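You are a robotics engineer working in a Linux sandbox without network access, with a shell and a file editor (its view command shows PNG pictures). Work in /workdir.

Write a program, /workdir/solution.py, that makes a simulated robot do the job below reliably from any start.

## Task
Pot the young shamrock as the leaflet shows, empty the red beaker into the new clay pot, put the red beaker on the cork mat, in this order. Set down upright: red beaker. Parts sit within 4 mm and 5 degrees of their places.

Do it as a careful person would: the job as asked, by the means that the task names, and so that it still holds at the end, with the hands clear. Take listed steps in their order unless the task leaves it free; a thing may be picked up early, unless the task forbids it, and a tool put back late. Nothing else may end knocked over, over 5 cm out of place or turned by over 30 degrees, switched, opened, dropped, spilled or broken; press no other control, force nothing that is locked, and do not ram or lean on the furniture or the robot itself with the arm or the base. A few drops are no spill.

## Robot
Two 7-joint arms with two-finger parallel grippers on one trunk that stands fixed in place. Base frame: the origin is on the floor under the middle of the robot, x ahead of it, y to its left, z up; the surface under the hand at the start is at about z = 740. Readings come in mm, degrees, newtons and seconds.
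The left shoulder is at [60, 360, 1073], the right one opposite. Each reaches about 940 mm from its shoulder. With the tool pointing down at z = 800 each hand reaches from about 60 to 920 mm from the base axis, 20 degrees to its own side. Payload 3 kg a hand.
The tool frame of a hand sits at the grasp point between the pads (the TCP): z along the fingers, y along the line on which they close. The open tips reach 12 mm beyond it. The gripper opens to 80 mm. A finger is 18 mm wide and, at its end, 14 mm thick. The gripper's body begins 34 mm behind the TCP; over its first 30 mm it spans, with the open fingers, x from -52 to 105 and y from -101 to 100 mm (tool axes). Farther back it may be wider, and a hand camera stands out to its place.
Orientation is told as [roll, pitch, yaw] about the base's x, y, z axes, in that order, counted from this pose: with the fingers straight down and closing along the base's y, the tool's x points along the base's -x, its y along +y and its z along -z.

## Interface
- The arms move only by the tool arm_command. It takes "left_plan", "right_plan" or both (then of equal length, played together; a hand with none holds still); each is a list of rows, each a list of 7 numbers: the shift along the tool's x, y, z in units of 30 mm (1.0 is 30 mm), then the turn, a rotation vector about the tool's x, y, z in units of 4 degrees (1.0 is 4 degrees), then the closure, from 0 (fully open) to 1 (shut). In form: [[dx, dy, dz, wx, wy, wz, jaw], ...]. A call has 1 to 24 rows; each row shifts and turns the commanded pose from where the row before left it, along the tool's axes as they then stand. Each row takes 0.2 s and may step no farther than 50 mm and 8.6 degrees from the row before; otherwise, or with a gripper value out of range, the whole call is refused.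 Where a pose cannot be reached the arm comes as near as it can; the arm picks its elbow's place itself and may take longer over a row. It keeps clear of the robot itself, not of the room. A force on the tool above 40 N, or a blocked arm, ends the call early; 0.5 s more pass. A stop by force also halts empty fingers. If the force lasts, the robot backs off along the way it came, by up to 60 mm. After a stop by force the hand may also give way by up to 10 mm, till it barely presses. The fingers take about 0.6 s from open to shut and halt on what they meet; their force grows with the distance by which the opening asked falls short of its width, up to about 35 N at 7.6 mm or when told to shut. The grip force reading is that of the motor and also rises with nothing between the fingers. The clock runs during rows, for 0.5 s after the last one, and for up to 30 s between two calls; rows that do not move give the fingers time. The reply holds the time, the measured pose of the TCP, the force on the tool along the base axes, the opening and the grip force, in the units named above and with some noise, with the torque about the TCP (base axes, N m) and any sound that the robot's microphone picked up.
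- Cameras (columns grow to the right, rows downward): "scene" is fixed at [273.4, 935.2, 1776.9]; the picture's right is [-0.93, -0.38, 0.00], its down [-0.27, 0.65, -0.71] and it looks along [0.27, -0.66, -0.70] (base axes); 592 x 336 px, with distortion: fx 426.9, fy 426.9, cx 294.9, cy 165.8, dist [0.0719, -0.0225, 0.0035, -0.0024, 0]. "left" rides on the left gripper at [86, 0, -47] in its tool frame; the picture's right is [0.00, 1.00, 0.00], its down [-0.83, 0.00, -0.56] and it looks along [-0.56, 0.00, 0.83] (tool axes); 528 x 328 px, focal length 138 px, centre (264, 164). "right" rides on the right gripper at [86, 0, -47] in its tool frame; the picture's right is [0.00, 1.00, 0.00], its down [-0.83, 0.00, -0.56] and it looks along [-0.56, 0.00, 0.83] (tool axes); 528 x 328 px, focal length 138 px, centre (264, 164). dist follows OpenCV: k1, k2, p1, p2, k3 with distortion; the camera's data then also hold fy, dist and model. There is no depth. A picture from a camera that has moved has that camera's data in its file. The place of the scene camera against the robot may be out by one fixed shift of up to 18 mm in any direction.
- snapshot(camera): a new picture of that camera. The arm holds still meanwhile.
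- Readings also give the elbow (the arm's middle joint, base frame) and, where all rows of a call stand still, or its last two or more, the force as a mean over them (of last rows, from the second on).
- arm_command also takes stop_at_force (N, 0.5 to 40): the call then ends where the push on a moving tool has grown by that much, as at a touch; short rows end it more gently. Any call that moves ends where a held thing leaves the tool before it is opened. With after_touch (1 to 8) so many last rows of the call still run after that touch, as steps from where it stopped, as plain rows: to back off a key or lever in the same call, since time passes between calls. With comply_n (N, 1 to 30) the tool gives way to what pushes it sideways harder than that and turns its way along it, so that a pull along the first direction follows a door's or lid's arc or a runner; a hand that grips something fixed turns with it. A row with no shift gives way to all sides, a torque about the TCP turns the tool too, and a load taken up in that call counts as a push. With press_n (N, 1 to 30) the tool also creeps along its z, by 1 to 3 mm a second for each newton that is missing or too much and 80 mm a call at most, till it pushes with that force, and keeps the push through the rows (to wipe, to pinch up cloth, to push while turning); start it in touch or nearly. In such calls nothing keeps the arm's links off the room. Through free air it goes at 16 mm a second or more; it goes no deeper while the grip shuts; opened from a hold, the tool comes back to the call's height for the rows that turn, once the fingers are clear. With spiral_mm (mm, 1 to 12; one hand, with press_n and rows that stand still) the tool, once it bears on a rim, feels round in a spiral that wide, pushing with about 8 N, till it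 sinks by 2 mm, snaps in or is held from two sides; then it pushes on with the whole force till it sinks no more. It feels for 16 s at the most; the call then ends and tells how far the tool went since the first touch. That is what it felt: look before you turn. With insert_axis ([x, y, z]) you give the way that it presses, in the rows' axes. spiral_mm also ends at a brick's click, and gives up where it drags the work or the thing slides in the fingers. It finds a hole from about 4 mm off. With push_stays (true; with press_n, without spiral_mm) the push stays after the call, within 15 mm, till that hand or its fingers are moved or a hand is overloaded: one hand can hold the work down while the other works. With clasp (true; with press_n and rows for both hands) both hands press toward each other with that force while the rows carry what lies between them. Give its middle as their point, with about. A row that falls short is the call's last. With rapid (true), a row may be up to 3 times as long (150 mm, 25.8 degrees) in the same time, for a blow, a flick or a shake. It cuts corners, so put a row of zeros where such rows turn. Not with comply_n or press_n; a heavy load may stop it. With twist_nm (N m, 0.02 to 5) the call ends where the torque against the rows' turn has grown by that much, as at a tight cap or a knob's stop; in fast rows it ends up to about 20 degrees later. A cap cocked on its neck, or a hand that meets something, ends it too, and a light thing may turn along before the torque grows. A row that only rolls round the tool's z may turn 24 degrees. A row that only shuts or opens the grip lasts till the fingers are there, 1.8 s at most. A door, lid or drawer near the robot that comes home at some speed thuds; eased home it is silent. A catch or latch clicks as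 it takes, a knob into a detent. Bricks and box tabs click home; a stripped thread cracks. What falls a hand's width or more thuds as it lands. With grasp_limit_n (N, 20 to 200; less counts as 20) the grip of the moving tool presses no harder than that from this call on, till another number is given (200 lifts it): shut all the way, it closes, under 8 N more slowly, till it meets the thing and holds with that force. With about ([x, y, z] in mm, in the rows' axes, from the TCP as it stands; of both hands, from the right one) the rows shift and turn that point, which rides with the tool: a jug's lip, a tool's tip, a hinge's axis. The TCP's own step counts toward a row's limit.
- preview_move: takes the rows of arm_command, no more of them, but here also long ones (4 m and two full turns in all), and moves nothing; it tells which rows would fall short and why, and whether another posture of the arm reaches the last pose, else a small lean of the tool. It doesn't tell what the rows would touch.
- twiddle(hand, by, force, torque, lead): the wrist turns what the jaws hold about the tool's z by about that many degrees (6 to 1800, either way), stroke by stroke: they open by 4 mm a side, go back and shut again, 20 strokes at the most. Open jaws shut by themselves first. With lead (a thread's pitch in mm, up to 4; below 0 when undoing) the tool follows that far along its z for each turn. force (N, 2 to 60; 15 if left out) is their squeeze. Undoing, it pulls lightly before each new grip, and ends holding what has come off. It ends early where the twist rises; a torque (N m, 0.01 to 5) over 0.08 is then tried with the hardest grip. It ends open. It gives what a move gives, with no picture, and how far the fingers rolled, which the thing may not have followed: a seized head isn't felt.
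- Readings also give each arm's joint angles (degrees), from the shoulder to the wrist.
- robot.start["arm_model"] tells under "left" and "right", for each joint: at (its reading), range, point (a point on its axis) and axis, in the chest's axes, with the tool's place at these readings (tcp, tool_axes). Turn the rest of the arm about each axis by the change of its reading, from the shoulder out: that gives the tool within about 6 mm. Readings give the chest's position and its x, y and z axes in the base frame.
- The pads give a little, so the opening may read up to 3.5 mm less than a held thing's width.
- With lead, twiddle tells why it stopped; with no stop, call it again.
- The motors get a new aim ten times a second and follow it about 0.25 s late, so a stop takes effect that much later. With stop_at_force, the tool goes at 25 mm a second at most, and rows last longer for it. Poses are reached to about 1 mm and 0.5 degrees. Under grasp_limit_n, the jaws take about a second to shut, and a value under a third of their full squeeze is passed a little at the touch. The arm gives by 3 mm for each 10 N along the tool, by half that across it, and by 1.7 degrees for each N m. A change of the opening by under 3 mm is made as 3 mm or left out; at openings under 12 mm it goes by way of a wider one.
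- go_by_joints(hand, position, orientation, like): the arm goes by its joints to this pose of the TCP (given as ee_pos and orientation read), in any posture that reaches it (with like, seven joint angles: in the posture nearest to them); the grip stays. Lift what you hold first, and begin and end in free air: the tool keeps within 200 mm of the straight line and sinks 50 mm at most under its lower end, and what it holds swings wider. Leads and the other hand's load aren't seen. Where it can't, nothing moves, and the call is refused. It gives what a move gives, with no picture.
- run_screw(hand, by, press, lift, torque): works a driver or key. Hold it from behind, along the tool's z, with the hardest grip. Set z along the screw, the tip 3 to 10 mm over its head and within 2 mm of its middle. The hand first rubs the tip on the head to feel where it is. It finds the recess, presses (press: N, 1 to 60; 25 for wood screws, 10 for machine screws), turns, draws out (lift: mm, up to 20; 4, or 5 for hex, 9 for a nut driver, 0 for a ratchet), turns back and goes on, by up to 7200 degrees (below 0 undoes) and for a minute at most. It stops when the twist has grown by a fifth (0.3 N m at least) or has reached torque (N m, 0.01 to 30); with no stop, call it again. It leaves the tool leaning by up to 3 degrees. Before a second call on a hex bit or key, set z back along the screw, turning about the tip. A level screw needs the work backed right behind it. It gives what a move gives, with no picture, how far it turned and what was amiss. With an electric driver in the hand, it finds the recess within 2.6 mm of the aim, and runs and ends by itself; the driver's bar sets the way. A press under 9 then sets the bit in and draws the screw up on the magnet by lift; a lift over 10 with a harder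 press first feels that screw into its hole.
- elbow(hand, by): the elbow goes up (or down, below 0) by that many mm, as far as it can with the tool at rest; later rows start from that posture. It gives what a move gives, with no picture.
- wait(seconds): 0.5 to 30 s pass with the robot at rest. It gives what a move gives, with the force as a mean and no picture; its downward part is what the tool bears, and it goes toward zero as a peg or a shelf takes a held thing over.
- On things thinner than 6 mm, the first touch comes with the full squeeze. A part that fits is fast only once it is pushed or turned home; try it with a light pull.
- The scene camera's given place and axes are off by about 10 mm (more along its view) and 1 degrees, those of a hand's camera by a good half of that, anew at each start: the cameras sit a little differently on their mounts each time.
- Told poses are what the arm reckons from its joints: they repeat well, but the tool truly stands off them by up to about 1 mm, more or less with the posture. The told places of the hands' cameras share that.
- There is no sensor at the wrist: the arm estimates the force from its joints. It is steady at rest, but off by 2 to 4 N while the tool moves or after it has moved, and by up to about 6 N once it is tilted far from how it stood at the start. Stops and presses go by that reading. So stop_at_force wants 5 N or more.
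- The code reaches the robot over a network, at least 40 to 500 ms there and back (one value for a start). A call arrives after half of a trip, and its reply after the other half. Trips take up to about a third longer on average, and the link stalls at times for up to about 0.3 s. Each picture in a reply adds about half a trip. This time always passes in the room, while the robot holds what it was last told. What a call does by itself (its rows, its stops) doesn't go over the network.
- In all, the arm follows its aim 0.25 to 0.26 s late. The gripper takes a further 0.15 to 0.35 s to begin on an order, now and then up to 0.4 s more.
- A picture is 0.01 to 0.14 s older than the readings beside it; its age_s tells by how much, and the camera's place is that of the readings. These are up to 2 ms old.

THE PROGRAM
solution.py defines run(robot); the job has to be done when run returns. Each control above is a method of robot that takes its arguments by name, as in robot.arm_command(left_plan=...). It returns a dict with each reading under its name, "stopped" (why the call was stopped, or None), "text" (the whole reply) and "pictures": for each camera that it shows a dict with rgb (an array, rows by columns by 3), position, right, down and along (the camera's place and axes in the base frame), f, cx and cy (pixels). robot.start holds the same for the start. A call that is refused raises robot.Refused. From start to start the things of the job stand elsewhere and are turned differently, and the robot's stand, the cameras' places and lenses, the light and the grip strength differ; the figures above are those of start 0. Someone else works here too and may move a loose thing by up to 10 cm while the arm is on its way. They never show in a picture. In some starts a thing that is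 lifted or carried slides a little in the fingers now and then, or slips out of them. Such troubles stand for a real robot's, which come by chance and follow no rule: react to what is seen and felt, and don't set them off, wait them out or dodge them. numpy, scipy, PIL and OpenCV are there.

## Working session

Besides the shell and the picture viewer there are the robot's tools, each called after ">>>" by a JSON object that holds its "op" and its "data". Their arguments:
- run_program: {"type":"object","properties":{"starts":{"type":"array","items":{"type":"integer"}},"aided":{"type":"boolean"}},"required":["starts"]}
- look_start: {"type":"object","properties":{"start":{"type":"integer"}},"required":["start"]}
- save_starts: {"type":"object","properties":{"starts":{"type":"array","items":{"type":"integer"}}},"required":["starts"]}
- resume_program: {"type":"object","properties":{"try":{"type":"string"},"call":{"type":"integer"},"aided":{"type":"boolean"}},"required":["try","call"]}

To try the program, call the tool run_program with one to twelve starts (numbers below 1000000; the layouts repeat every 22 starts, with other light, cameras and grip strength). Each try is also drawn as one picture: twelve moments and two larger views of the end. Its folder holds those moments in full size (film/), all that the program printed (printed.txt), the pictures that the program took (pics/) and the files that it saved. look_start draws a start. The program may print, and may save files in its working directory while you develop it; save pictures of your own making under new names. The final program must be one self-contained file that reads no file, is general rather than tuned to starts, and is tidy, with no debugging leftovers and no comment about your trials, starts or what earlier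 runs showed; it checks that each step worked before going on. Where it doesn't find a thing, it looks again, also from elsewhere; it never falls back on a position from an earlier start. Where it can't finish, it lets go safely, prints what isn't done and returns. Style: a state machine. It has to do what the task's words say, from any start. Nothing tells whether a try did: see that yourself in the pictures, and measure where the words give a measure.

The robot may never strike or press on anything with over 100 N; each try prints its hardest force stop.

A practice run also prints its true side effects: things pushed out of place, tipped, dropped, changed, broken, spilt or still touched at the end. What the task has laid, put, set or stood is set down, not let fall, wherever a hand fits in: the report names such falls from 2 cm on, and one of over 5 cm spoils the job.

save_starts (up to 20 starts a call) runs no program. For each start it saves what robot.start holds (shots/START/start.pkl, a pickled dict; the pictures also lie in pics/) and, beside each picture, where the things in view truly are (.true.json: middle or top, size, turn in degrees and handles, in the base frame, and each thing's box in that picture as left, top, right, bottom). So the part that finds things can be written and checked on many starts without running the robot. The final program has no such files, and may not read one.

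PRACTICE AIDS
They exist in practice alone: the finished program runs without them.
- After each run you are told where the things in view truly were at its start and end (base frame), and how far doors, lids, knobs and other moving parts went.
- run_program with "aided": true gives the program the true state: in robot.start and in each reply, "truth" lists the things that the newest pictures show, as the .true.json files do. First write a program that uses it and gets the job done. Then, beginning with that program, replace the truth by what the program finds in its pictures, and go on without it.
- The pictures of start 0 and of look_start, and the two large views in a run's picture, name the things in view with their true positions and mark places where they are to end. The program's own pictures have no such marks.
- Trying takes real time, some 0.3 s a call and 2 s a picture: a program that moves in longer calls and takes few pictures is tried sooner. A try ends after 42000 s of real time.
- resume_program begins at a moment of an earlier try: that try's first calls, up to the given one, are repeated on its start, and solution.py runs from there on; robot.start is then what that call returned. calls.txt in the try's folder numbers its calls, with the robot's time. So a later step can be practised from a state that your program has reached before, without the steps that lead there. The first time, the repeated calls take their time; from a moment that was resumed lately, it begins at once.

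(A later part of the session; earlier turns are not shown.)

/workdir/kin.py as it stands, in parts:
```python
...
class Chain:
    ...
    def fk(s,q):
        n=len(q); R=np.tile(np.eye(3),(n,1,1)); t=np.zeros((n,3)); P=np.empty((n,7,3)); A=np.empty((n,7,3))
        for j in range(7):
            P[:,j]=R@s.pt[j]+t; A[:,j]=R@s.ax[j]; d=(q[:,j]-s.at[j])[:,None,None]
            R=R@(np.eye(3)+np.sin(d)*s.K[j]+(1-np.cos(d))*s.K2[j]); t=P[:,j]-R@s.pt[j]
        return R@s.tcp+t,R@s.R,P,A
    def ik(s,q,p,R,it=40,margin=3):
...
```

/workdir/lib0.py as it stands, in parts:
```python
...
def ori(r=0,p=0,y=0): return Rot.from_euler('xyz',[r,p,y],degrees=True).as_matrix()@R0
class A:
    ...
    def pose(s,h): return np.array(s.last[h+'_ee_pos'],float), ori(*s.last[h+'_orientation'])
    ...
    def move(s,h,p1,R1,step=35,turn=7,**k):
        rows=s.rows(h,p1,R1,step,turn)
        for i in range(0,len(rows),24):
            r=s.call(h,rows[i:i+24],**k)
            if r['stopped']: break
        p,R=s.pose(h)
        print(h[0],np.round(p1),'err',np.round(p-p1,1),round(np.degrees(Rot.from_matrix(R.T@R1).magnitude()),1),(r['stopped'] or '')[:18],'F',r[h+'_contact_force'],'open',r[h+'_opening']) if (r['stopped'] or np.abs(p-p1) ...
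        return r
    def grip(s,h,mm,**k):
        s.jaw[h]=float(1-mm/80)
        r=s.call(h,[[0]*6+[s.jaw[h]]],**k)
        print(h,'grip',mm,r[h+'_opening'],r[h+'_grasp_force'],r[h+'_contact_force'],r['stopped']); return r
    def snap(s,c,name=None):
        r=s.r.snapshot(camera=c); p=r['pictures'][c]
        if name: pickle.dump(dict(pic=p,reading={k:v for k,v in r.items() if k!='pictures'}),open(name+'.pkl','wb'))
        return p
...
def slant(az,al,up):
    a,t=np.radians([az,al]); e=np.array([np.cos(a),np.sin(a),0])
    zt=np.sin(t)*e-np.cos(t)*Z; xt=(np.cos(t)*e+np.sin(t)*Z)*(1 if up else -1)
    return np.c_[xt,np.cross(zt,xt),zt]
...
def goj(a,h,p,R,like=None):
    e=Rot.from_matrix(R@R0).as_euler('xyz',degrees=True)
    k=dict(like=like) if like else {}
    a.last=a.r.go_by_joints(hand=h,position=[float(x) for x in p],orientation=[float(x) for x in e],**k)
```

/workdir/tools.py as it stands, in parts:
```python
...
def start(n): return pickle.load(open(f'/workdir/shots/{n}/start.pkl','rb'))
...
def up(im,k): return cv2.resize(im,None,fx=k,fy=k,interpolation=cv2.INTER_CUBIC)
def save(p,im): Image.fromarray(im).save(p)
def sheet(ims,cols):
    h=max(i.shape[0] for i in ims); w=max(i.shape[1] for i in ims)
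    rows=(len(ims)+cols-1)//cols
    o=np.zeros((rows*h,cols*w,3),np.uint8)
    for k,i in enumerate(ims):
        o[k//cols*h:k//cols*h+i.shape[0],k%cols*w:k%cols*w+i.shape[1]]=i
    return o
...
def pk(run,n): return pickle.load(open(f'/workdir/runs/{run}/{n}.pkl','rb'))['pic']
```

View /workdir/start0/pics/000_scene.png

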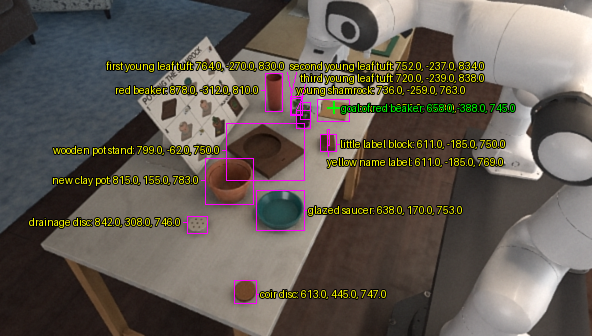

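```bash
cd /workdir; cat > /tmp/v.py <<'E'
import sys; sys.path.insert(0,'/workdir')
from tools import *
ims=[]
for r,n in [('004_start0','plant_side'),('004_start0','plant_top'),('007_start4','plant880'),('007_start4','plant840')]:
    p=pk(r,n); im=p['rgb'][::-1,::-1]
    im=np.clip((im/255.)**0.7*255,0,255).astype(np.uint8)
    ims.append(up(im[30:290,134:394],3))
save('tmp/a.png',sheet(ims,2))
E
python3 /tmp/v.py; cat runs/007_start4/printed.txt | tail -40; cat runs/008_start4/printed.txt | tail -40;  cat runs/009_start4/printed.txt | tail -60
```

```text
left grip 60 60.5 0.1 [0.4, 0.9, 1.2] None
   TRUE ('drainage disc', [694.0, 53.0, 765.0], 154.0, 0, [759.0, 771.0])
left grip 80 79.9 0.1 [0.0, 0.9, 1.6] None
860 [717.0, 411.0, 747.0]
840 [717.0, 411.0, 747.0]
820 [717.0, 411.0, 747.0]
800 [717.0, 411.0, 747.0]
left grip 0 53.5 33.9 [2.0, 0.3, 1.4] None
   TRUE ('coir disc', [718.0, 411.0, 890.0], 50.0, 1, [883.0, 897.0])
   TRUE ('coir disc', [692.0, 52.0, 794.0], -41.0, 0, [788.0, 801.0])
left grip 60 59.4 0.0 [-0.3, 0.8, -0.7] None
   TRUE ('coir disc', [691.0, 51.0, 777.0], -41.0, 0, [771.0, 784.0])
first half done
r [ 700 -314  950] err [-0.3  0.3  0.9] 0.1  F [1.1, -3.1, 0.4] open 79.9
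r [ 745. -314.  880.] err [-0.2 -0.2  0.3] 0.0  F [-1.3, -1.4, 0.8] open 79.9
   [([745.0, -314.0, 763.0], 0), 0.0, 0.0, 0.0, 0.0, 0.0]
r [ 745. -314.  840.] err [0.7 0.3 4. ] 0.2  F [-2.7, -1.7, 9.7] open 79.9
   [([745.0, -316.0, 763.0], 0), 0.0, 0.8, 0.0, 0.0, 6.9]
r [ 745. -314.  825.] err [ 5.3 -0.3 19.5] 1.1 stopped in row 4 ( F [-1.8, 0.6, 4.0] open 79.9
   [([745.0, -317.0, 763.0], 0), 0.0, -1.0, 7.0, 0.0, 0.0]
r [ 745. -314.  810.] err [ 7.4 -0.5 33.9] 1.5 stopped in row 6 ( F [-2.5, -0.7, 6.3] open 79.9
   [([745.0, -317.0, 763.0], 0), 0.0, -2.0, 8.2, 0.0, -0.0]
r [ 745. -314.  795.] err [ 8.9 -0.2 49.1] 1.8 stopped in row 6 ( F [-3.3, -0.4, 9.6] open 79.9
   [([746.0, -318.0, 763.0], 1), 0.0, -2.1, 8.4, 0.0, -0.0]
r [ 745. -314.  783.] err [10.3 -1.1 60.7] 2.0 stopped in row 5 ( F [-0.6, -1.7, 9.0] open 79.9
   [([746.0, -318.0, 763.0], 0), 0.0, -2.1, 8.6, 0.0, -0.0]
right grip 0 45.4 18.7 [-1.6, 0.2, 16.1] None
   [([747.0, -327.0, 764.0], 3), -32.2, -4.1, 0.1, -0.0, -0.2]
r [ 745. -314.  940.] err [-0.6 -1.  -6.9] 0.6  F [0.4, -1.1, -1.7] open 44.8
   [([734.0, -330.0, 849.0], 5), -32.4, -4.1, 0.1, -0.0, -0.4]
r [690  50 940] err [-0.9 -1.2  0.7] 0.2 stopped in row 11  F [-0.3, -0.2, 0.2] open 18.6
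r [690.  61. 845.] err [-0.6  0.   0.2] 0.2  F [0.3, -1.1, -0.2] open 0.0
r [690.  61. 820.] err [ 0.5  0.4 -0.7] 0.2  F [-0.4, -1.1, 2.6] open 0.0
   [([187.0, -351.0, 23.0], 0)]
right grip 72 72.1 0.0 [0.2, -0.9, 0.9] None
   [([187.0, -351.0, 23.0], 0)]
r [690.  61. 930.] err [-0.2 -0.2  0. ] 0.4  F [-1.3, -1.0, -2.0] open 72.1
   [([187.0, -351.0, 23.0], 0)]
r [670.  61. 930.] err [-0.3  0.2 -0.1] 0.3  F [-0.8, 0.3, -0.2] open 72.1
   [([187.0, -351.0, 23.0], 0)]
   away ([821.0, -289.0, 762.0], 0) [-0.0, -0.0, -0.1, -0.8, -0.6]
== up 1 al 37 az 36
    ([821.0, -289.0, 762.0], 0) [-0.0, -0.0, -0.1, -0.8, -0.6]
   45 ([821.0, -289.0, 762.0], 0) [-0.0, -0.0, -0.1, -0.8, -0.6]
   30 ([821.0, -289.0, 762.0], 0) [-0.0, -0.0, -0.1, -0.7, -3.6]
   15 ([826.0, -285.0, 762.0], 0) [-0.0, -0.0, -0.1, -0.6, -16.0]
   0 ([841.0, -273.0, 762.0], 0) [-0.0, -0.0, 0.4, -0.5, -9.8]
right grip 0 0.0 26.6 [-0.8, -1.0, 0.8] None
   gripped ([853.0, -270.0, 762.0], 0) [-0.1, -0.0, -0.5, -0.1, -0.7]
   lifted ([843.0, -276.0, 765.0], 8) [-0.0, -0.0, -0.5, -0.1, -15.4]
r [ 820. -290.  793.] err [0.9 0.2 3.8] 0.2  F [-2.5, -0.8, 6.2] open 0.0
right grip 80 79.9 0.0 [-3.1, -1.8, 2.1] None
   let go ([850.0, -281.0, 762.0], 0) [0.0, -0.0, -0.7, 0.6, -2.1]
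r [ 759. -334.  803.] err [ 0.1 -0.7 -3.5] 0.2  F [0.9, -2.4, 1.0] open 79.9
   away ([850.0, -281.0, 762.0], 0) [0.0, -0.0, -0.7, 0.6, -0.7]
== up 1 al 37 az 0
    ([850.0, -281.0, 762.0], 0) [0.0, -0.0, -0.7, 0.6, -0.7]
   45 ([850.0, -281.0, 762.0], 0) [0.0, -0.0, -0.7, 0.6, -0.7]
   30 ([850.0, -281.0, 762.0], 0) [0.0, -0.0, -0.7, 0.6, -0.7]
   15 ([866.0, -286.0, 762.0], 0) [0.0, -0.0, -0.6, 3.2, -0.6]
   0 ([881.0, -289.0, 762.0], 0) [0.0, -0.0, -0.6, 5.2, -0.6]
right grip 0 0.3 0.1 [0.3, -1.5, -0.5] None
   gripped ([887.0, -282.0, 762.0], 0) [-0.1, -0.0, -0.2, -8.2, -0.5]
   lifted ([879.0, -284.0, 765.0], 6) [-0.1, -0.0, -0.2, -19.2, -0.4]
r [ 849. -281.  793.] err [ 0.2 -0.3  3.1] 0.7  F [-1.6, -0.6, 4.5] open 0.0
right grip 80 79.4 0.1 [-2.3, -0.5, -1.1] None
   let go ([881.0, -285.0, 762.0], 0) [-0.0, -0.7, -0.1, -0.6, -0.3]
   away ([881.0, -285.0, 762.0], 0) [-0.0, -0.7, -0.1, -0.6, -0.3]
== up 1 al 50 az 36
    ([881.0, -285.0, 762.0], 0) [-0.0, -0.7, -0.1, -0.6, -0.3]
   45 ([881.0, -285.0, 762.0], 0) [-0.0, -0.7, -0.1, -0.6, -0.3]
   30 ([881.0, -285.0, 762.0], 0) [-0.0, -0.7, -0.1, -0.6, -0.3]
   15 ([888.0, -282.0, 762.0], 0) [-0.0, -0.7, -0.1, 0.8, -0.3]
   0 ([903.0, -276.0, 762.0], 0) [-0.0, -0.6, -0.1, 0.8, -0.2]
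right grip 0 0.0 27.1 [0.1, -3.0, 0.0] None
   gripped ([909.0, -265.0, 762.0], 0) [-0.0, -0.2, -0.1, -1.1, -0.6]
   lifted ([908.0, -266.0, 764.0], 3) [0.0, -0.2, -0.0, -13.5, 0.3]
right grip 80 79.9 0.1 [-2.0, -2.1, 0.1] None
   let go ([911.0, -264.0, 762.0], 0) [0.0, -0.2, -0.0, -0.7, -0.7]
   away ([911.0, -264.0, 762.0], 0) [0.0, -0.2, -0.0, -0.7, -0.7]
   == yaw -48 ([745.0, -314.0, 763.0], 0) [0.0, 0.0, 0.0, 0.0, 0.0]
plant yaw 125.0
   850 ([745.0, -314.0, 763.0], 0) [0.0, 0.0, 0.0, 0.0, 0.0]
r [ 745. -314.  835.] err [ 0.5 -0.1  3.9] 0.3 stopped in row 4 ( F [1.2, -2.0, 1.5] open 79.9
   835 ([748.0, -312.0, 763.0], 0) [-2.5, 0.0, -0.2, 9.2, 0.0]
   == yaw -36 ([748.0, -312.0, 763.0], 0) [-0.7, 0.0, -0.5, 0.7, 0.0]
plant yaw 125.0
   850 ([748.0, -312.0, 763.0], 0) [-0.7, 0.0, -0.5, 0.7, 0.0]
   835 ([753.0, -307.0, 763.0], 0) [-7.8, 0.0, -0.4, 16.8, 0.0]
r [ 748. -312.  820.] err [ 0.8  0.  14. ] 0.4 stopped in row 3 ( F [-0.3, -0.6, -0.3] open 79.9
   820 ([754.0, -307.0, 763.0], 0) [-9.6, 0.0, -0.4, 17.4, 0.0]
   == yaw -24 ([754.0, -307.0, 763.0], 0) [-0.7, 0.0, -0.4, 0.6, 0.0]
plant yaw 128.0
   850 ([754.0, -307.0, 763.0], 0) [-0.7, 0.0, -0.4, 0.6, 0.0]
   835 ([757.0, -304.0, 763.0], 0) [-6.3, 0.0, -0.4, 13.1, 0.0]
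r [ 754. -307.  820.] err [ 0.9 -0.1 14.3] 0.5 stopped in row 3 ( F [-0.6, -1.7, 2.1] open 79.9
   820 ([757.0, -303.0, 763.0], 0) [-7.4, 0.0, -0.3, 13.4, 0.0]
   == yaw -12 ([757.0, -303.0, 763.0], 0) [-0.7, 0.0, -0.3, 0.6, 0.0]
plant yaw 127.0
   850 ([757.0, -303.0, 763.0], 0) [-0.7, 0.0, -0.3, 0.6, 0.0]
r [ 757. -303.  835.] err [0.1 0.2 9. ] 0.2 stopped in row 4 ( F [0.2, -1.1, 1.5] open 79.9
   835 ([756.0, -306.0, 763.0], 0) [7.4, 0.0, -0.3, 0.6, -0.2]
   == yaw 0 ([756.0, -306.0, 763.0], 0) [0.7, 0.0, -0.3, 0.6, -0.2]
plant yaw 130.0
   850 ([756.0, -306.0, 763.0], 0) [0.7, 0.0, -0.3, 0.6, -0.2]
r [ 756. -306.  835.] err [ 0.9 -0.5  7.9] 0.2 stopped in row 4 ( F [-2.9, -1.5, -0.4] open 79.9
   835 ([756.0, -313.0, 763.0], 0) [8.9, 0.0, -0.3, 0.5, -9.9]
   == yaw 12 ([756.0, -313.0, 763.0], 0) [0.7, 0.0, -0.3, 0.5, -0.7]
plant yaw 133.0
   850 ([756.0, -313.0, 763.0], 0) [0.7, 0.0, -0.3, 0.5, -0.7]
r [ 756. -313.  835.] err [-0.3  0.1  9.3] 0.4 stopped in row 4 ( F [-0.8, 0.2, 1.5] open 79.9
   835 ([756.0, -315.0, 763.0], 0) [6.5, 0.0, -0.3, 0.5, -0.0]
   == yaw 24 ([756.0, -314.0, 763.0], 0) [0.7, 0.0, -0.3, 0.5, -0.1]
plant yaw 133.0
   850 ([756.0, -314.0, 763.0], 0) [0.7, 0.0, -0.3, 0.5, 0.3]
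r [ 756. -314.  835.] err [ 0.6 -0.5 11. ] 0.4 stopped in row 4 ( F [1.2, -1.5, 1.9] open 79.9
   835 ([755.0, -312.0, 763.0], 0) [1.2, 0.0, -0.3, 0.4, 4.8]
   == yaw 36 ([755.0, -312.0, 763.0], 0) [0.7, 0.0, -0.3, 0.4, 0.7]
plant yaw 133.0
   850 ([754.0, -310.0, 763.0], 0) [0.7, 0.0, -0.2, 0.4, 1.5]
r [ 755. -312.  835.] err [ 1.  -0.2 10.9] 0.4 stopped in row 4 ( F [-0.7, -1.4, 2.2] open 79.9
   835 ([752.0, -306.0, 763.0], 0) [0.0, -6.3, -0.2, 0.4, 7.1]
```

View /workdir/tmp/a.png

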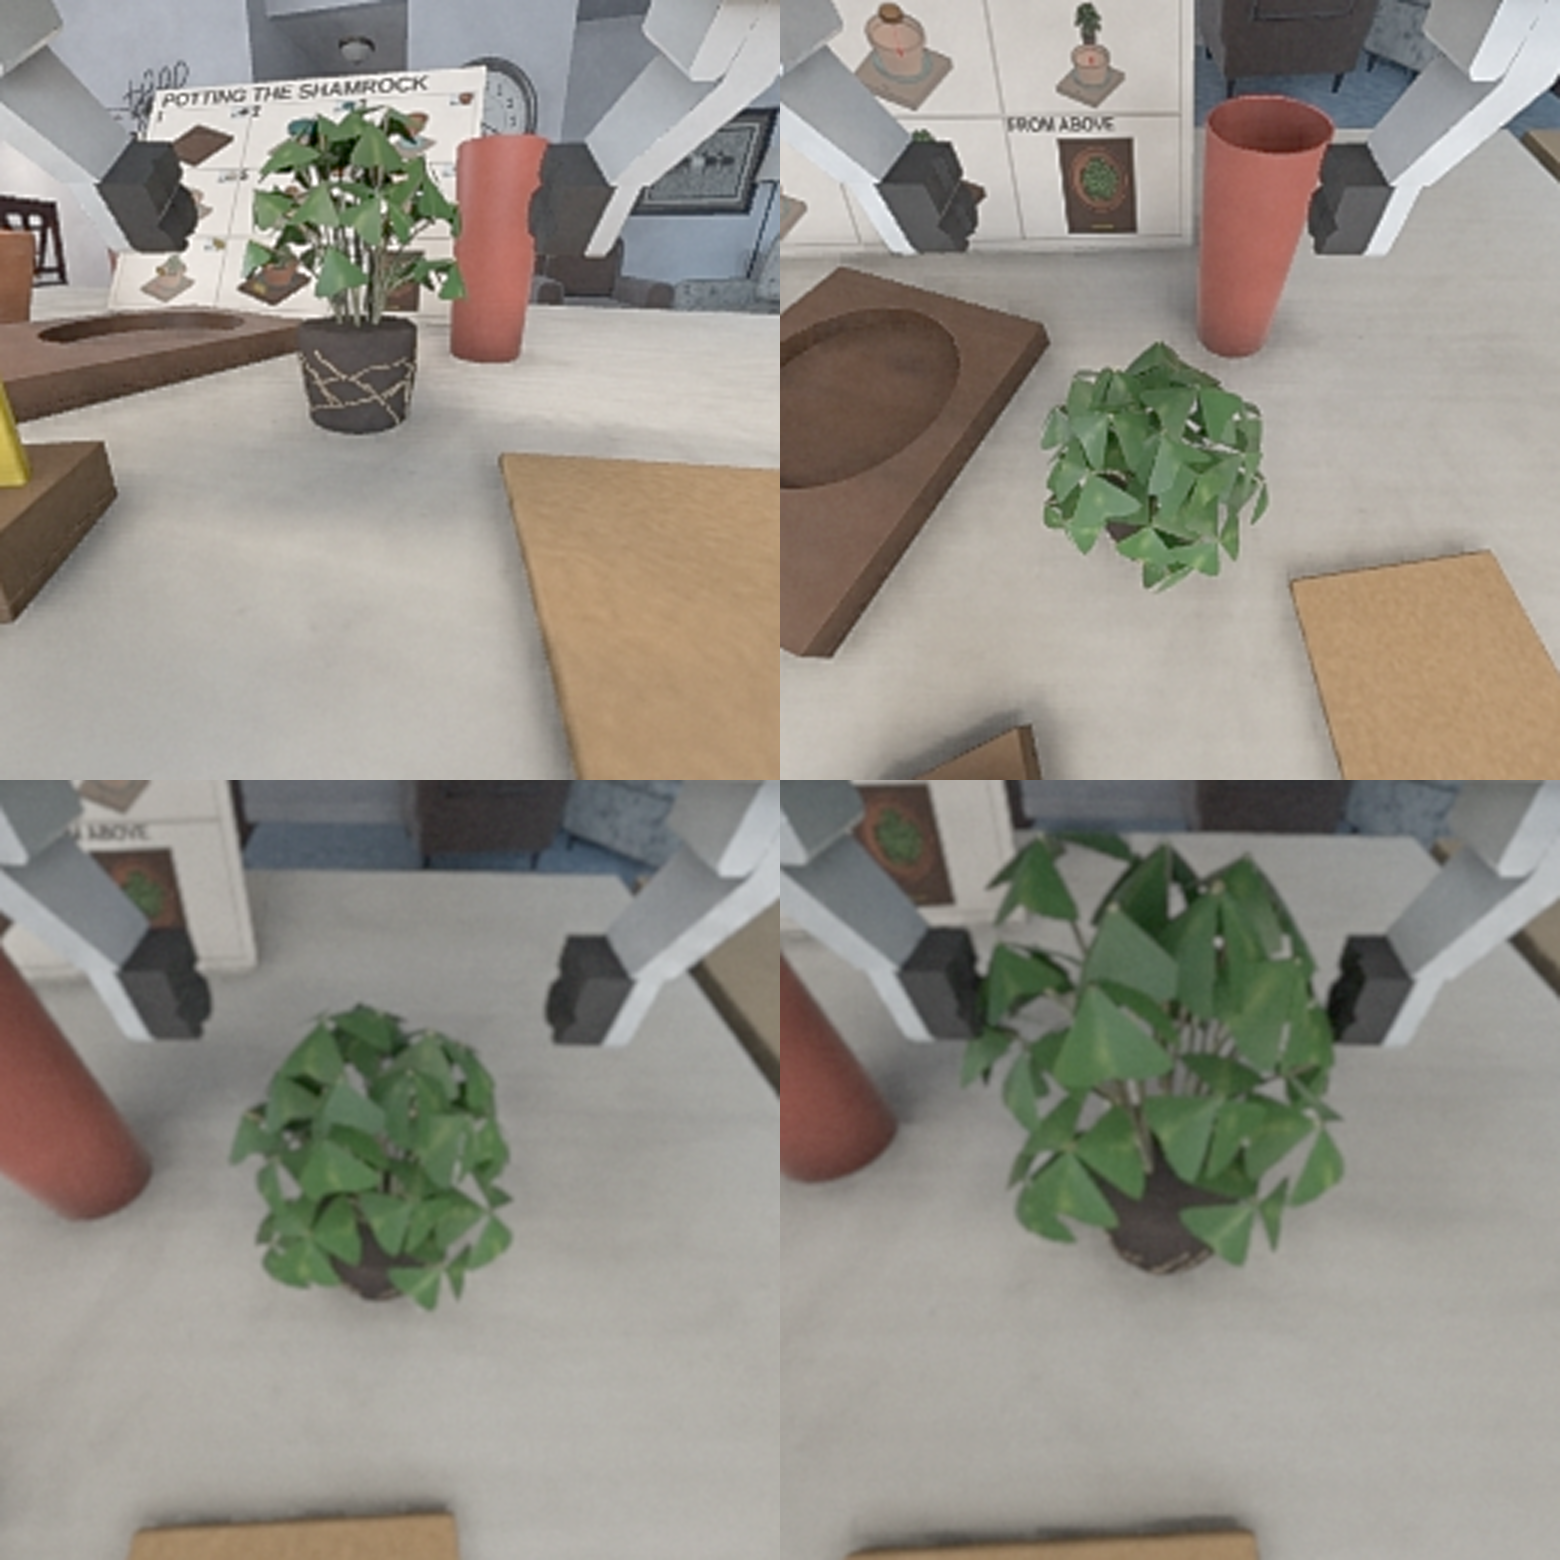

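```bash
cd /workdir; pip list 2>/dev/null | head -40; python3 - <<'E'
import pickle,numpy as np
for n in ('plant840','plant825','plant783','plant_held'):
    d=pickle.load(open(f'/workdir/runs/007_start4/{n}.pkl','rb'))
    r=d.get('reading',{})
    print(n,r.get('right_ee_pos'),r.get('right_opening'))
    for t in r.get('truth',[]):
        if 'tuft' in t['name'] or 'sham' in t['name']: print('   ',t['name'][:10],t['centre'],t.get('now'),t.get('yaw'),t.get('tilt'))
s=pickle.load(open('/workdir/shots/4/start.pkl','rb'))
print(s['arm_model']['right'])
E
```

```text
plant840 None None
plant825 None None
plant783 None None
plant_held None None
{'at': [8.05, 3.7, 4.84, 109.48, -0.34, 66.85, 13.01], 'range': [[-164.0, 164.0], [-99.0, 99.0], [-164.0, 164.0], [6.0, 174.0], [-164.0, 164.0], [-33.0, 179.0], [-209.0, 119.0]], 'point': [[60.0, -360.0, 0.0], [60.0, -360.0, 0.0], [80.2, -357.1, 315.3], [160.5, -338.8, 310.0], [536.2, -252.4, 234.8], [536.2, -252.4, 234.8], [621.9, -232.6, 127.8]], 'axis': [[0.0, 0.0, 1.0], [-0.14, 0.9902, 0.0], [0.0639, 0.009, 0.9979], [-0.2229, 0.9748, 0.0055], [0.8957, 0.207, -0.3934], [-0.2252, 0.9743, -0.0001], [-0.0003, -0.0001, -1.0]], 'slides': [False, False, False, False, False, False, False], 'tcp': [621.8, -232.7, 27.8], 'tool_axes': [[-1.0, 0.0, 0.0003], [0.0, 1.0, -0.0001], [-0.0003, -0.0001, -1.0]]}
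```

```bash
cd /workdir; sed -n '/^class Chain/,$p' kin.py >> lib0.py; cat >> lib0.py <<'E'
def jump(a,h,p,R,seed=0):
    st=a.r.start
    if not hasattr(a,'ch'): a.ch={k:Chain(st['arm_model'][k],st['chest position'],st['chest axes']) for k in ('left','right')}
    c=a.ch[h]; rng=np.random.default_rng(seed); q0=np.radians(a.last[h+'_joint angles'])
    Q=np.clip(q0+rng.normal(0,1,(200,7))*[.5,.5,.8,.5,1.5,1,2],c.lo,c.hi)
    Q,e=c.ik(Q,np.array(p,float),R,60); P=c.fk(Q)[2]
    m=np.minimum(Q-c.lo,c.hi-Q); m[:,5]=np.minimum(m[:,5],np.abs(Q[:,5]))
    cost=e*10+(1/np.maximum(m,.02)).sum(1)+np.abs(Q[:,2])*2-P[:,3,2]/100
    k=cost.argmin(); print('jump',np.round(np.degrees(Q[k])),round(e[k],1))
    goj(a,h,p,R,[float(x) for x in np.degrees(Q[k])])
def state(a,h,pic=None):
    r=a.r.snapshot(camera=h); T=r['truth']
    if pic: pickle.dump(dict(pic=r['pictures'][h]),open(pic+'.pkl','wb'))
    P=[t for t in T if t['name']=='young shamrock']
    if not P:
        T=a.r.snapshot(camera='scene')['truth']+T; P=[t for t in T if t['name']=='young shamrock']
    P=P[0]; D={t['name'][:3]:t['now'] for t in T if 'tuft' in t['name']}
    return np.array(P['centre']),P['yaw'],P['tilt'],np.array([D.get(k,np.nan) for k in ('fir','sec','thi','fou','fif')])
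E
cat lib0.py > solution.py; cat >> solution.py <<'E'
def run(robot):
    a=A(robot); h='right'
    a.move('left',[480,450,1100],ori())
    a.grip(h,0)
    jump(a,h,[600,-330,960],slant(-10,70,1))
    for rel in (17,54,91):
      for z in (888,878,868,858,848,838,828,818,808,798):
        c,yaw,_,T0=state(a,h); az=yaw+rel+180; e=np.array([np.cos(np.radians(az)),np.sin(np.radians(az)),0]); R=slant(az,70,1)
        tip=lambda D:np.r_[c[:2],z]-e*D-R[:,2]*12
        a.move(h,tip(70),R)
        for D in range(56,-10,-5):
            a.move(h,tip(D),R); c1,y1,t1,T=state(a,h)
            if np.abs(c1-c).max()>=1.5 or np.nanmax(abs(T-T0))>.8: break
        p,Rr=a.pose(h); D=-(p+Rr[:,2]*12-c)[:2]@e[:2]
        print(rel,z,'D %.1f'%D,'moved',c1-c,'contact',round(D+(c1-c)@e,1),y1-yaw,np.round(T-T0,1))
        a.move(h,tip(70),R)
E
```

```text
(no output)
```

>>> {"op": "run_program", "data": {"starts": [4], "aided": true}}

```text
start 4: the program ran to its end; ended at 327 s after 677 calls; force stops 0; side effects: none; picture: runs/011_start4/film.png
truly, at the start (base frame, mm): wooden pot stand middle [677.0, 42.0, 750.0], turned -63.0 degrees; yellow name label middle [623.0, -138.0, 769.0], turned -99.0 degrees; glazed saucer middle [651.0, 270.0, 753.0], turned -168.0 degrees; new clay pot middle [854.0, 396.0, 783.0], turned 87.0 degrees; drainage disc middle [583.0, 439.0, 746.0], turned -116.0 degrees; coir disc middle [717.0, 411.0, 747.0], turned 50.0 degrees; young shamrock middle [745.0, -314.0, 763.0], turned 125.0 degrees; red beaker middle [787.0, -162.0, 810.0], turned 85.0 degrees; cork mat top [589.0, -290.0, 745.0], turned -87.0 degrees; first young leaf tuft middle [722.0, -296.0, 830.0], turned to 0.0 degrees (shut -45.0, open 60.0);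 second young leaf tuft middle [723.0, -330.0, 834.0], turned to 0.0 degrees (shut -45.0, open 60.0); fifth young leaf tuft middle [754.0, -288.0, 834.0], turned to 0.0 degrees (shut -45.0, open 60.0); third young leaf tuft middle [754.0, -338.0, 838.0], turned to 0.0 degrees (shut -45.0, open 60.0); fourth young leaf tuft middle [772.0, -314.0, 836.0], turned to 0.0 degrees (shut -45.0, open 60.0); little label block middle [623.0, -138.0, 750.0], turned -99.0 degrees; cork mat middle [589.0, -290.0, 743.0], turned -87.0 degrees
truly, at the end (base frame, mm): wooden pot stand middle [677.0, 42.0, 750.0], turned -63.0 degrees; yellow name label middle [623.0, -138.0, 769.0], turned -99.0 degrees; glazed saucer middle [651.0, 270.0, 753.0], turned -168.0 degrees; new clay pot middle [854.0, 396.0, 783.0], turned 87.0 degrees; drainage disc middle [583.0, 439.0, 746.0], turned -116.0 degrees; coir disc middle [717.0, 411.0, 747.0], turned 50.0 degrees; young shamrock middle [760.0, -326.0, 763.0], turned 129.0 degrees; red beaker middle [787.0, -162.0, 810.0], turned 85.0 degrees; cork mat top [589.0, -290.0, 745.0], turned -87.0 degrees; first young leaf tuft middle [735.0, -309.0, 829.0], turned to 0.7 degrees (shut -45.0, open 60.0); second young leaf tuft middle [739.0, -343.0, 834.0], turned to 0.0 degrees (shut -45.0, open 60.0); fifth young leaf tuft middle [767.0, -299.0, 834.0], turned to 0.0 degrees (shut -45.0, open 60.0); third young leaf tuft middle [770.0, -349.0, 838.0], turned to -0.0 degrees (shut -45.0, open 60.0); fourth young leaf tuft middle [786.0, -324.0, 836.0], turned to -0.0 degrees (shut -45.0, open 60.0); cork mat middle [589.0, -290.0, 743.0], turned -87.0 degrees; little label block middle [623.0, -138.0, 750.0], turned -99.0 degrees
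truly, parts that move: first young leaf tuft turns from -45 (shut) to 60 (open) degrees: 0 at the start, -6.1 to 9.1 on the way, 0.7 at the end; second young leaf tuft turns from -45 (shut) to 60 (open) degrees: 0 at the start, 0 to 0 on the way, 0 at the end; fifth young leaf tuft turns from -45 (shut) to 60 (open) degrees: 0 at the start, 0 to 0 on the way, 0 at the end; third young leaf tuft turns from -45 (shut) to 60 (open) degrees: 0 at the start, 0 to 0 on the way, -0 at the end; fourth young leaf tuft turns from -45 (shut) to 60 (open) degrees: 0 at the start, 0 to 0 on the way, -0 at the end
.5, -2.1] open 0.0
r [ 716. -363.  812.] err [-6.2 50.7 42. ] 41.7  F [-3.0, 0.8, -2.2] open 0.0
r [ 720. -360.  812.] err [-10.1  47.5  42. ] 41.7  F [-3.0, 0.5, -2.1] open 0.0
r [ 724. -356.  812.] err [-13.9  44.3  42. ] 41.7  F [-3.2, 0.8, -2.0] open 0.0
r [ 728. -353.  812.] err [-16.5  41.1  42.3] 41.4  F [-1.4, -2.2, -2.4] open 0.0
r [ 731. -350.  812.] err [-20.5  38.2  42.1] 41.3  F [-1.9, -2.6, -3.3] open 0.0
r [ 735. -347.  812.] err [-24.4  34.9  42.2] 41.3  F [-2.0, -2.7, -2.9] open 0.0
r [ 739. -344.  812.] err [-28.2  31.7  42.2] 41.3  F [-1.8, -2.4, -3.0] open 0.0
r [ 743. -340.  812.] err [-32.   28.5  42.2] 41.3  F [-1.8, -2.6, -3.1] open 0.0
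r [ 747. -337.  812.] err [-35.9  25.3  42.2] 41.3  F [-1.8, -2.3, -3.0] open 0.0
r [ 751. -334.  812.] err [-39.7  22.1  42.2] 41.3  F [-2.0, -2.6, -3.1] open 0.0
r [ 754. -331.  812.] err [-43.5  18.9  42.2] 41.3  F [-2.1, -2.4, -3.0] open 0.0
r [ 758. -327.  812.] err [-47.4  15.7  42.2] 41.3  F [-2.0, -2.5, -2.9] open 0.0
91 808 D 20.5 moved [0. 0. 0.] contact 20.5 0.0 [0. 0. 0. 0. 0.]
r [ 698. -378.  812.] err [13.2 66.4 42.2] 41.3  F [-2.1, -2.5, -3.1] open 0.0
r [ 698. -378.  802.] err [13.2 66.4 52.2] 41.3  F [-1.8, -2.4, -3.1] open 0.0
r [ 708. -369.  802.] err [ 2.4 57.4 52.2] 41.3  F [-1.8, -2.4, -2.9] open 0.0
r [ 712. -366.  802.] err [-1.4 54.2 52.2] 41.3  F [-1.8, -2.5, -2.8] open 0.0
r [ 716. -363.  802.] err [-5.2 51.  52.2] 41.3  F [-1.8, -2.4, -2.8] open 0.0
r [ 720. -360.  802.] err [-9.1 47.8 52.2] 41.3  F [-2.0, -2.3, -2.9] open 0.0
r [ 724. -356.  802.] err [-12.9  44.6  52.2] 41.3  F [-1.9, -2.4, -2.8] open 0.0
r [ 728. -353.  802.] err [-16.7  41.4  52.2] 41.3  F [-1.7, -2.3, -2.9] open 0.0
r [ 731. -350.  802.] err [-20.5  38.2  52.2] 41.3  F [-1.9, -2.5, -2.9] open 0.0
r [ 735. -347.  802.] err [-24.4  34.9  52.2] 41.3  F [-1.8, -2.3, -2.9] open 0.0
r [ 739. -344.  802.] err [-28.2  31.7  52.2] 41.3  F [-1.9, -2.6, -3.0] open 0.0
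r [ 743. -340.  802.] err [-32.   28.5  52.2] 41.3  F [-1.8, -2.5, -2.9] open 0.0
r [ 747. -337.  802.] err [-35.9  25.3  52.2] 41.3  F [-1.8, -2.6, -2.9] open 0.0
r [ 751. -334.  802.] err [-39.7  22.1  52.2] 41.3  F [-1.6, -2.6, -2.9] open 0.0
r [ 754. -331.  802.] err [-43.5  18.9  52.2] 41.3  F [-1.7, -2.5, -2.9] open 0.0
r [ 758. -327.  802.] err [-47.4  15.7  52.2] 41.3  F [-1.6, -2.6, -3.0] open 0.0
91 798 D 20.5 moved [0. 0. 0.] contact 20.5 0.0 [0. 0. 0. 0. 0.]
r [ 698. -378.  802.] err [13.2 66.4 52.2] 41.3  F [-2.0, -2.4, -2.9] open 0.0
```

```bash
cd /workdir; grep -v '^r \[' runs/011_start4/printed.txt; grep -c '^r \[' runs/011_start4/printed.txt; grep '^r \[' runs/011_start4/printed.txt | head -5
```

```text
right grip 0 0.0 25.7 [-0.5, -0.5, 1.6] None
jump [   5.    2.    0.  144. -156.   38.  -14.] 0.0
17 888 D -9.3 moved [0. 0. 0.] contact -9.3 0.0 [0. 0. 0. 0. 0.]
17 878 D -8.6 moved [0. 0. 0.] contact -8.6 0.0 [0. 0. 0. 0. 0.]
17 868 D 11.1 moved [0. 0. 0.] contact 11.1 0.0 [-3.9  0.   0.   0.   0. ]
17 858 D 25.9 moved [0. 0. 0.] contact 25.9 1.0 [-3.  0.  0. -0.  0.]
17 848 D 25.9 moved [ 1. -1.  0.] contact 27.3 0.0 [-5.4  0.  -0.   0.   0. ]
17 838 D 36.2 moved [ 5. -3.  0.] contact 42.0 1.0 [1.8 0.  0.  0.  0. ]
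17 828 D 45.5 moved [0. 0. 0.] contact 45.5 0.0 [-1.5  0.   0.   0.   0. ]
17 818 D 46.2 moved [ 2. -1.  0.] contact 48.4 0.0 [-2.4  0.   0.   0.   0. ]
17 808 D 45.1 moved [ 1. -2.  0.] contact 47.1 0.0 [0.1 0.  0.  0.  0. ]
17 798 D 45.7 moved [ 2. -2.  0.] contact 48.5 0.0 [0.8 0.  0.  0.  0. ]
54 888 D 36.0 moved [0. 0. 0.] contact 36.0 0.0 [0. 0. 0. 0. 0.]
54 878 D 26.6 moved [0. 0. 0.] contact 26.6 0.0 [0. 0. 0. 0. 0.]
54 868 D 24.9 moved [0. 0. 0.] contact 24.9 0.0 [0. 0. 0. 0. 0.]
54 858 D 24.0 moved [0. 0. 0.] contact 24.0 0.0 [0. 0. 0. 0. 0.]
54 848 D 21.6 moved [0. 0. 0.] contact 21.6 0.0 [0. 0. 0. 0. 0.]
54 838 D 24.6 moved [1. 0. 0.] contact 25.6 0.0 [-1.2  0.   0.   0.   0. ]
54 828 D 26.4 moved [0. 0. 0.] contact 26.4 0.0 [-2.5  0.   0.   0.   0. ]
54 818 D 30.4 moved [0. 0. 0.] contact 30.4 0.0 [1.7 0.  0.  0.  0. ]
54 808 D 34.8 moved [0. 0. 0.] contact 34.8 0.0 [0.9 0.  0.  0.  0. ]
54 798 D 38.2 moved [ 2. -1.  0.] contact 40.2 1.0 [5.1 0.  0.  0.  0. ]
91 888 D 23.9 moved [0. 0. 0.] contact 23.9 0.0 [-8.4  0.   0.   0.   0. ]
91 878 D 21.4 moved [0. 0. 0.] contact 21.4 0.0 [0. 0. 0. 0. 0.]
91 868 D 21.4 moved [0. 0. 0.] contact 21.4 0.0 [0. 0. 0. 0. 0.]
91 858 D 21.5 moved [0. 0. 0.] contact 21.5 0.0 [0. 0. 0. 0. 0.]
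91 848 D 21.5 moved [0. 0. 0.] contact 21.5 0.0 [0. 0. 0. 0. 0.]
91 838 D 21.4 moved [0. 0. 0.] contact 21.4 0.0 [0. 0. 0. 0. 0.]
91 828 D 21.5 moved [0. 0. 0.] contact 21.5 0.0 [0. 0. 0. 0. 0.]
91 818 D 21.4 moved [0. 0. 0.] contact 21.4 0.0 [0. 0. 0. 0. 0.]
91 808 D 20.5 moved [0. 0. 0.] contact 20.5 0.0 [0. 0. 0. 0. 0.]
91 798 D 20.5 moved [0. 0. 0.] contact 20.5 0.0 [0. 0. 0. 0. 0.]
263
r [ 675. -324.  892.] err [  1.8  10.  -13.4] 6.3  F [-1.6, -1.1, -4.1] open 0.0
r [ 689. -324.  892.] err [-10.9   9.6 -12.5] 6.3  F [-1.7, -2.2, -1.0] open 0.0
r [ 694. -324.  892.] err [-14.8  10.4 -11.2] 6.3  F [-2.1, -3.1, -1.9] open 0.0
r [ 699. -324.  892.] err [-18.8  10.1 -10.3] 5.9  F [-2.2, -3.2, -0.8] open 0.0
r [ 704. -324.  892.] err [-21.6   9.9  -9.3] 5.8  F [1.3, -1.8, -3.8] open 0.0
```

```bash
cd /workdir
sed -n '/^def run/,$p' runs/009_start4/solution.py | head -30; cat > /tmp/v.py <<'E'
import sys; sys.path.insert(0,'/workdir')
from tools import *
ims=[]
for r,n in [('009_start4','hand_side'),('009_start4','hand_back'),('005_start0','hand_side')]:
    p=pk(r,n); im=p['rgb']
    im=np.clip((im/255.)**0.7*255,0,255).astype(np.uint8)
    ims.append(up(im[:300,100:430],2.4))
save('tmp/a.png',sheet(ims,2))
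E
python3 /tmp/v.py
```

```text
def run(robot):
    a=A(robot); h='right'
    a.move('left',[480,450,1100],ori())
    a.move(h,[650,-314,980],ori())
    for yaw in range(-48,37,12):
        t=tufts(a,h,None,'== yaw %d'%yaw); c=t['centre']; R=ori(0,0,yaw); print('plant yaw',t['yaw'])
        a.move(h,[c[0],c[1],900],R)
        for z in (850,835,820,800,783):
            r=a.move(h,[c[0],c[1],z],R,step=4,stop_at_force=8); tufts(a,h,None,z)
            if r['stopped']: break
        a.move(h,[c[0],c[1],900],R,step=10)
    a.move(h,[600,-100,1000],ori(0,0,0))
    a.move('left',[640,60,1010],ori(0,-20,-110)); a.snap('left','hand_side')
    a.move(h,[600,-100,1000],ori(0,0,90)); a.snap('left','hand_back')
```

View /workdir/tmp/a.png

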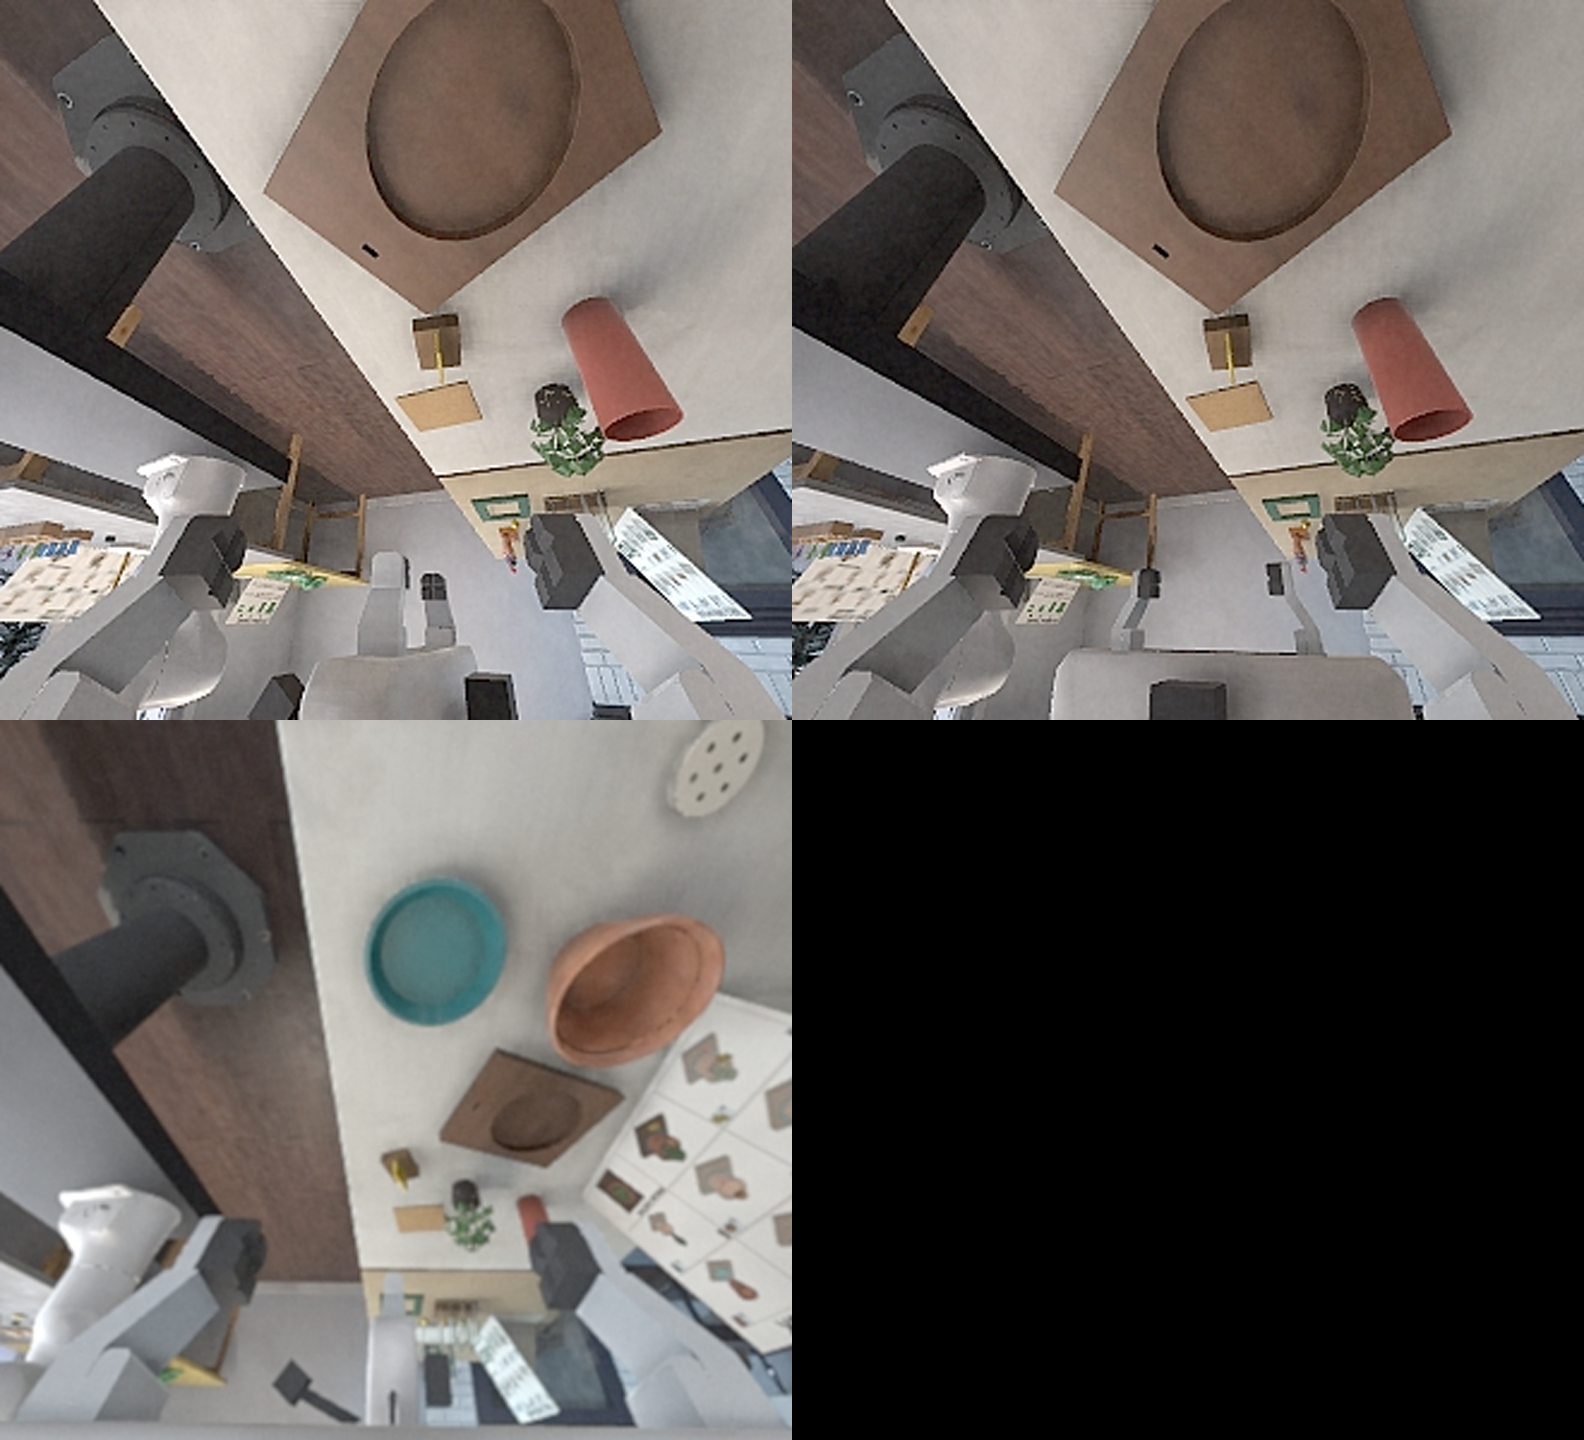

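```bash
cd /workdir; cat lib0.py > solution.py; cat >> solution.py <<'E'
def run(robot):
    a=A(robot); h='right'
    a.move(h,[560,-130,1000],ori(0,0,0))
    v=np.array([0,-1.,0]); 
    Rl=ori(0,0,90)@Rot.from_rotvec([0,np.radians(-55.7),0]).as_matrix()
    if (Rl@[-.5633,0,.8262])@v<.9: Rl=ori(0,0,90)@Rot.from_rotvec([0,np.radians(55.7),0]).as_matrix()
    if (Rl@[-.5633,0,.8262])@v<.9: Rl=ori(0,0,-90)@Rot.from_rotvec([0,np.radians(-55.7),0]).as_matrix()
    print(Rl@[-.5633,0,.8262])
    cam=np.array([560,130,1060.])
    jump(a,'left',cam-Rl@[86,0,-47],Rl)
    for i,y in enumerate((0,45,90,135,180,-45,-90)):
        a.move(h,[560,-130,1000],ori(0,0,y)); a.snap('left','g%d'%i)
    a.move(h,[560,-200,1000],ori())
    jump(a,'left',[480,450,1100],ori())
    jump(a,h,[600,-330,900],slant(0,70,1))
    for al,h0,dz in ((76,0,12),(70,6,10),(70,12,10),(65,12,10),(60,14,10),(60,18,10),(55,20,10)):
        c,yaw,_,T0=state(a,h); az=5; e=np.array([np.cos(np.radians(az)),np.sin(np.radians(az)),0]); R=slant(az,al,1)
        tip=lambda D,up=0:np.r_[c[:2],786-dz+up]-e*D-R[:,2]*12
        def st(tag):
            c1,y1,t1,T=state(a,h); print('   ',tag,c1-c,y1-yaw,t1,np.round(T,1),a.last[h+'_opening'])
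        print('==',al,h0,dz)
        a.move(h,tip(60,15),R); a.move(h,tip(h0),R,step=10); st('in')
        a.grip(h,0,grasp_limit_n=20); st('gripped')
        a.move(h,tip(h0,60),R); st('up'); a.snap(h,'held%d_%d'%(al,h0))
        a.move(h,tip(h0+60,80),R); a.move(h,tip(h0,60),R); robot.wait(seconds=10); st('10s')
        a.move(h,tip(h0,2),R,step=10); st('down')
        a.grip(h,80); st('open')
        a.move(h,tip(60,15),R)
E
```

```text
(no output)
```

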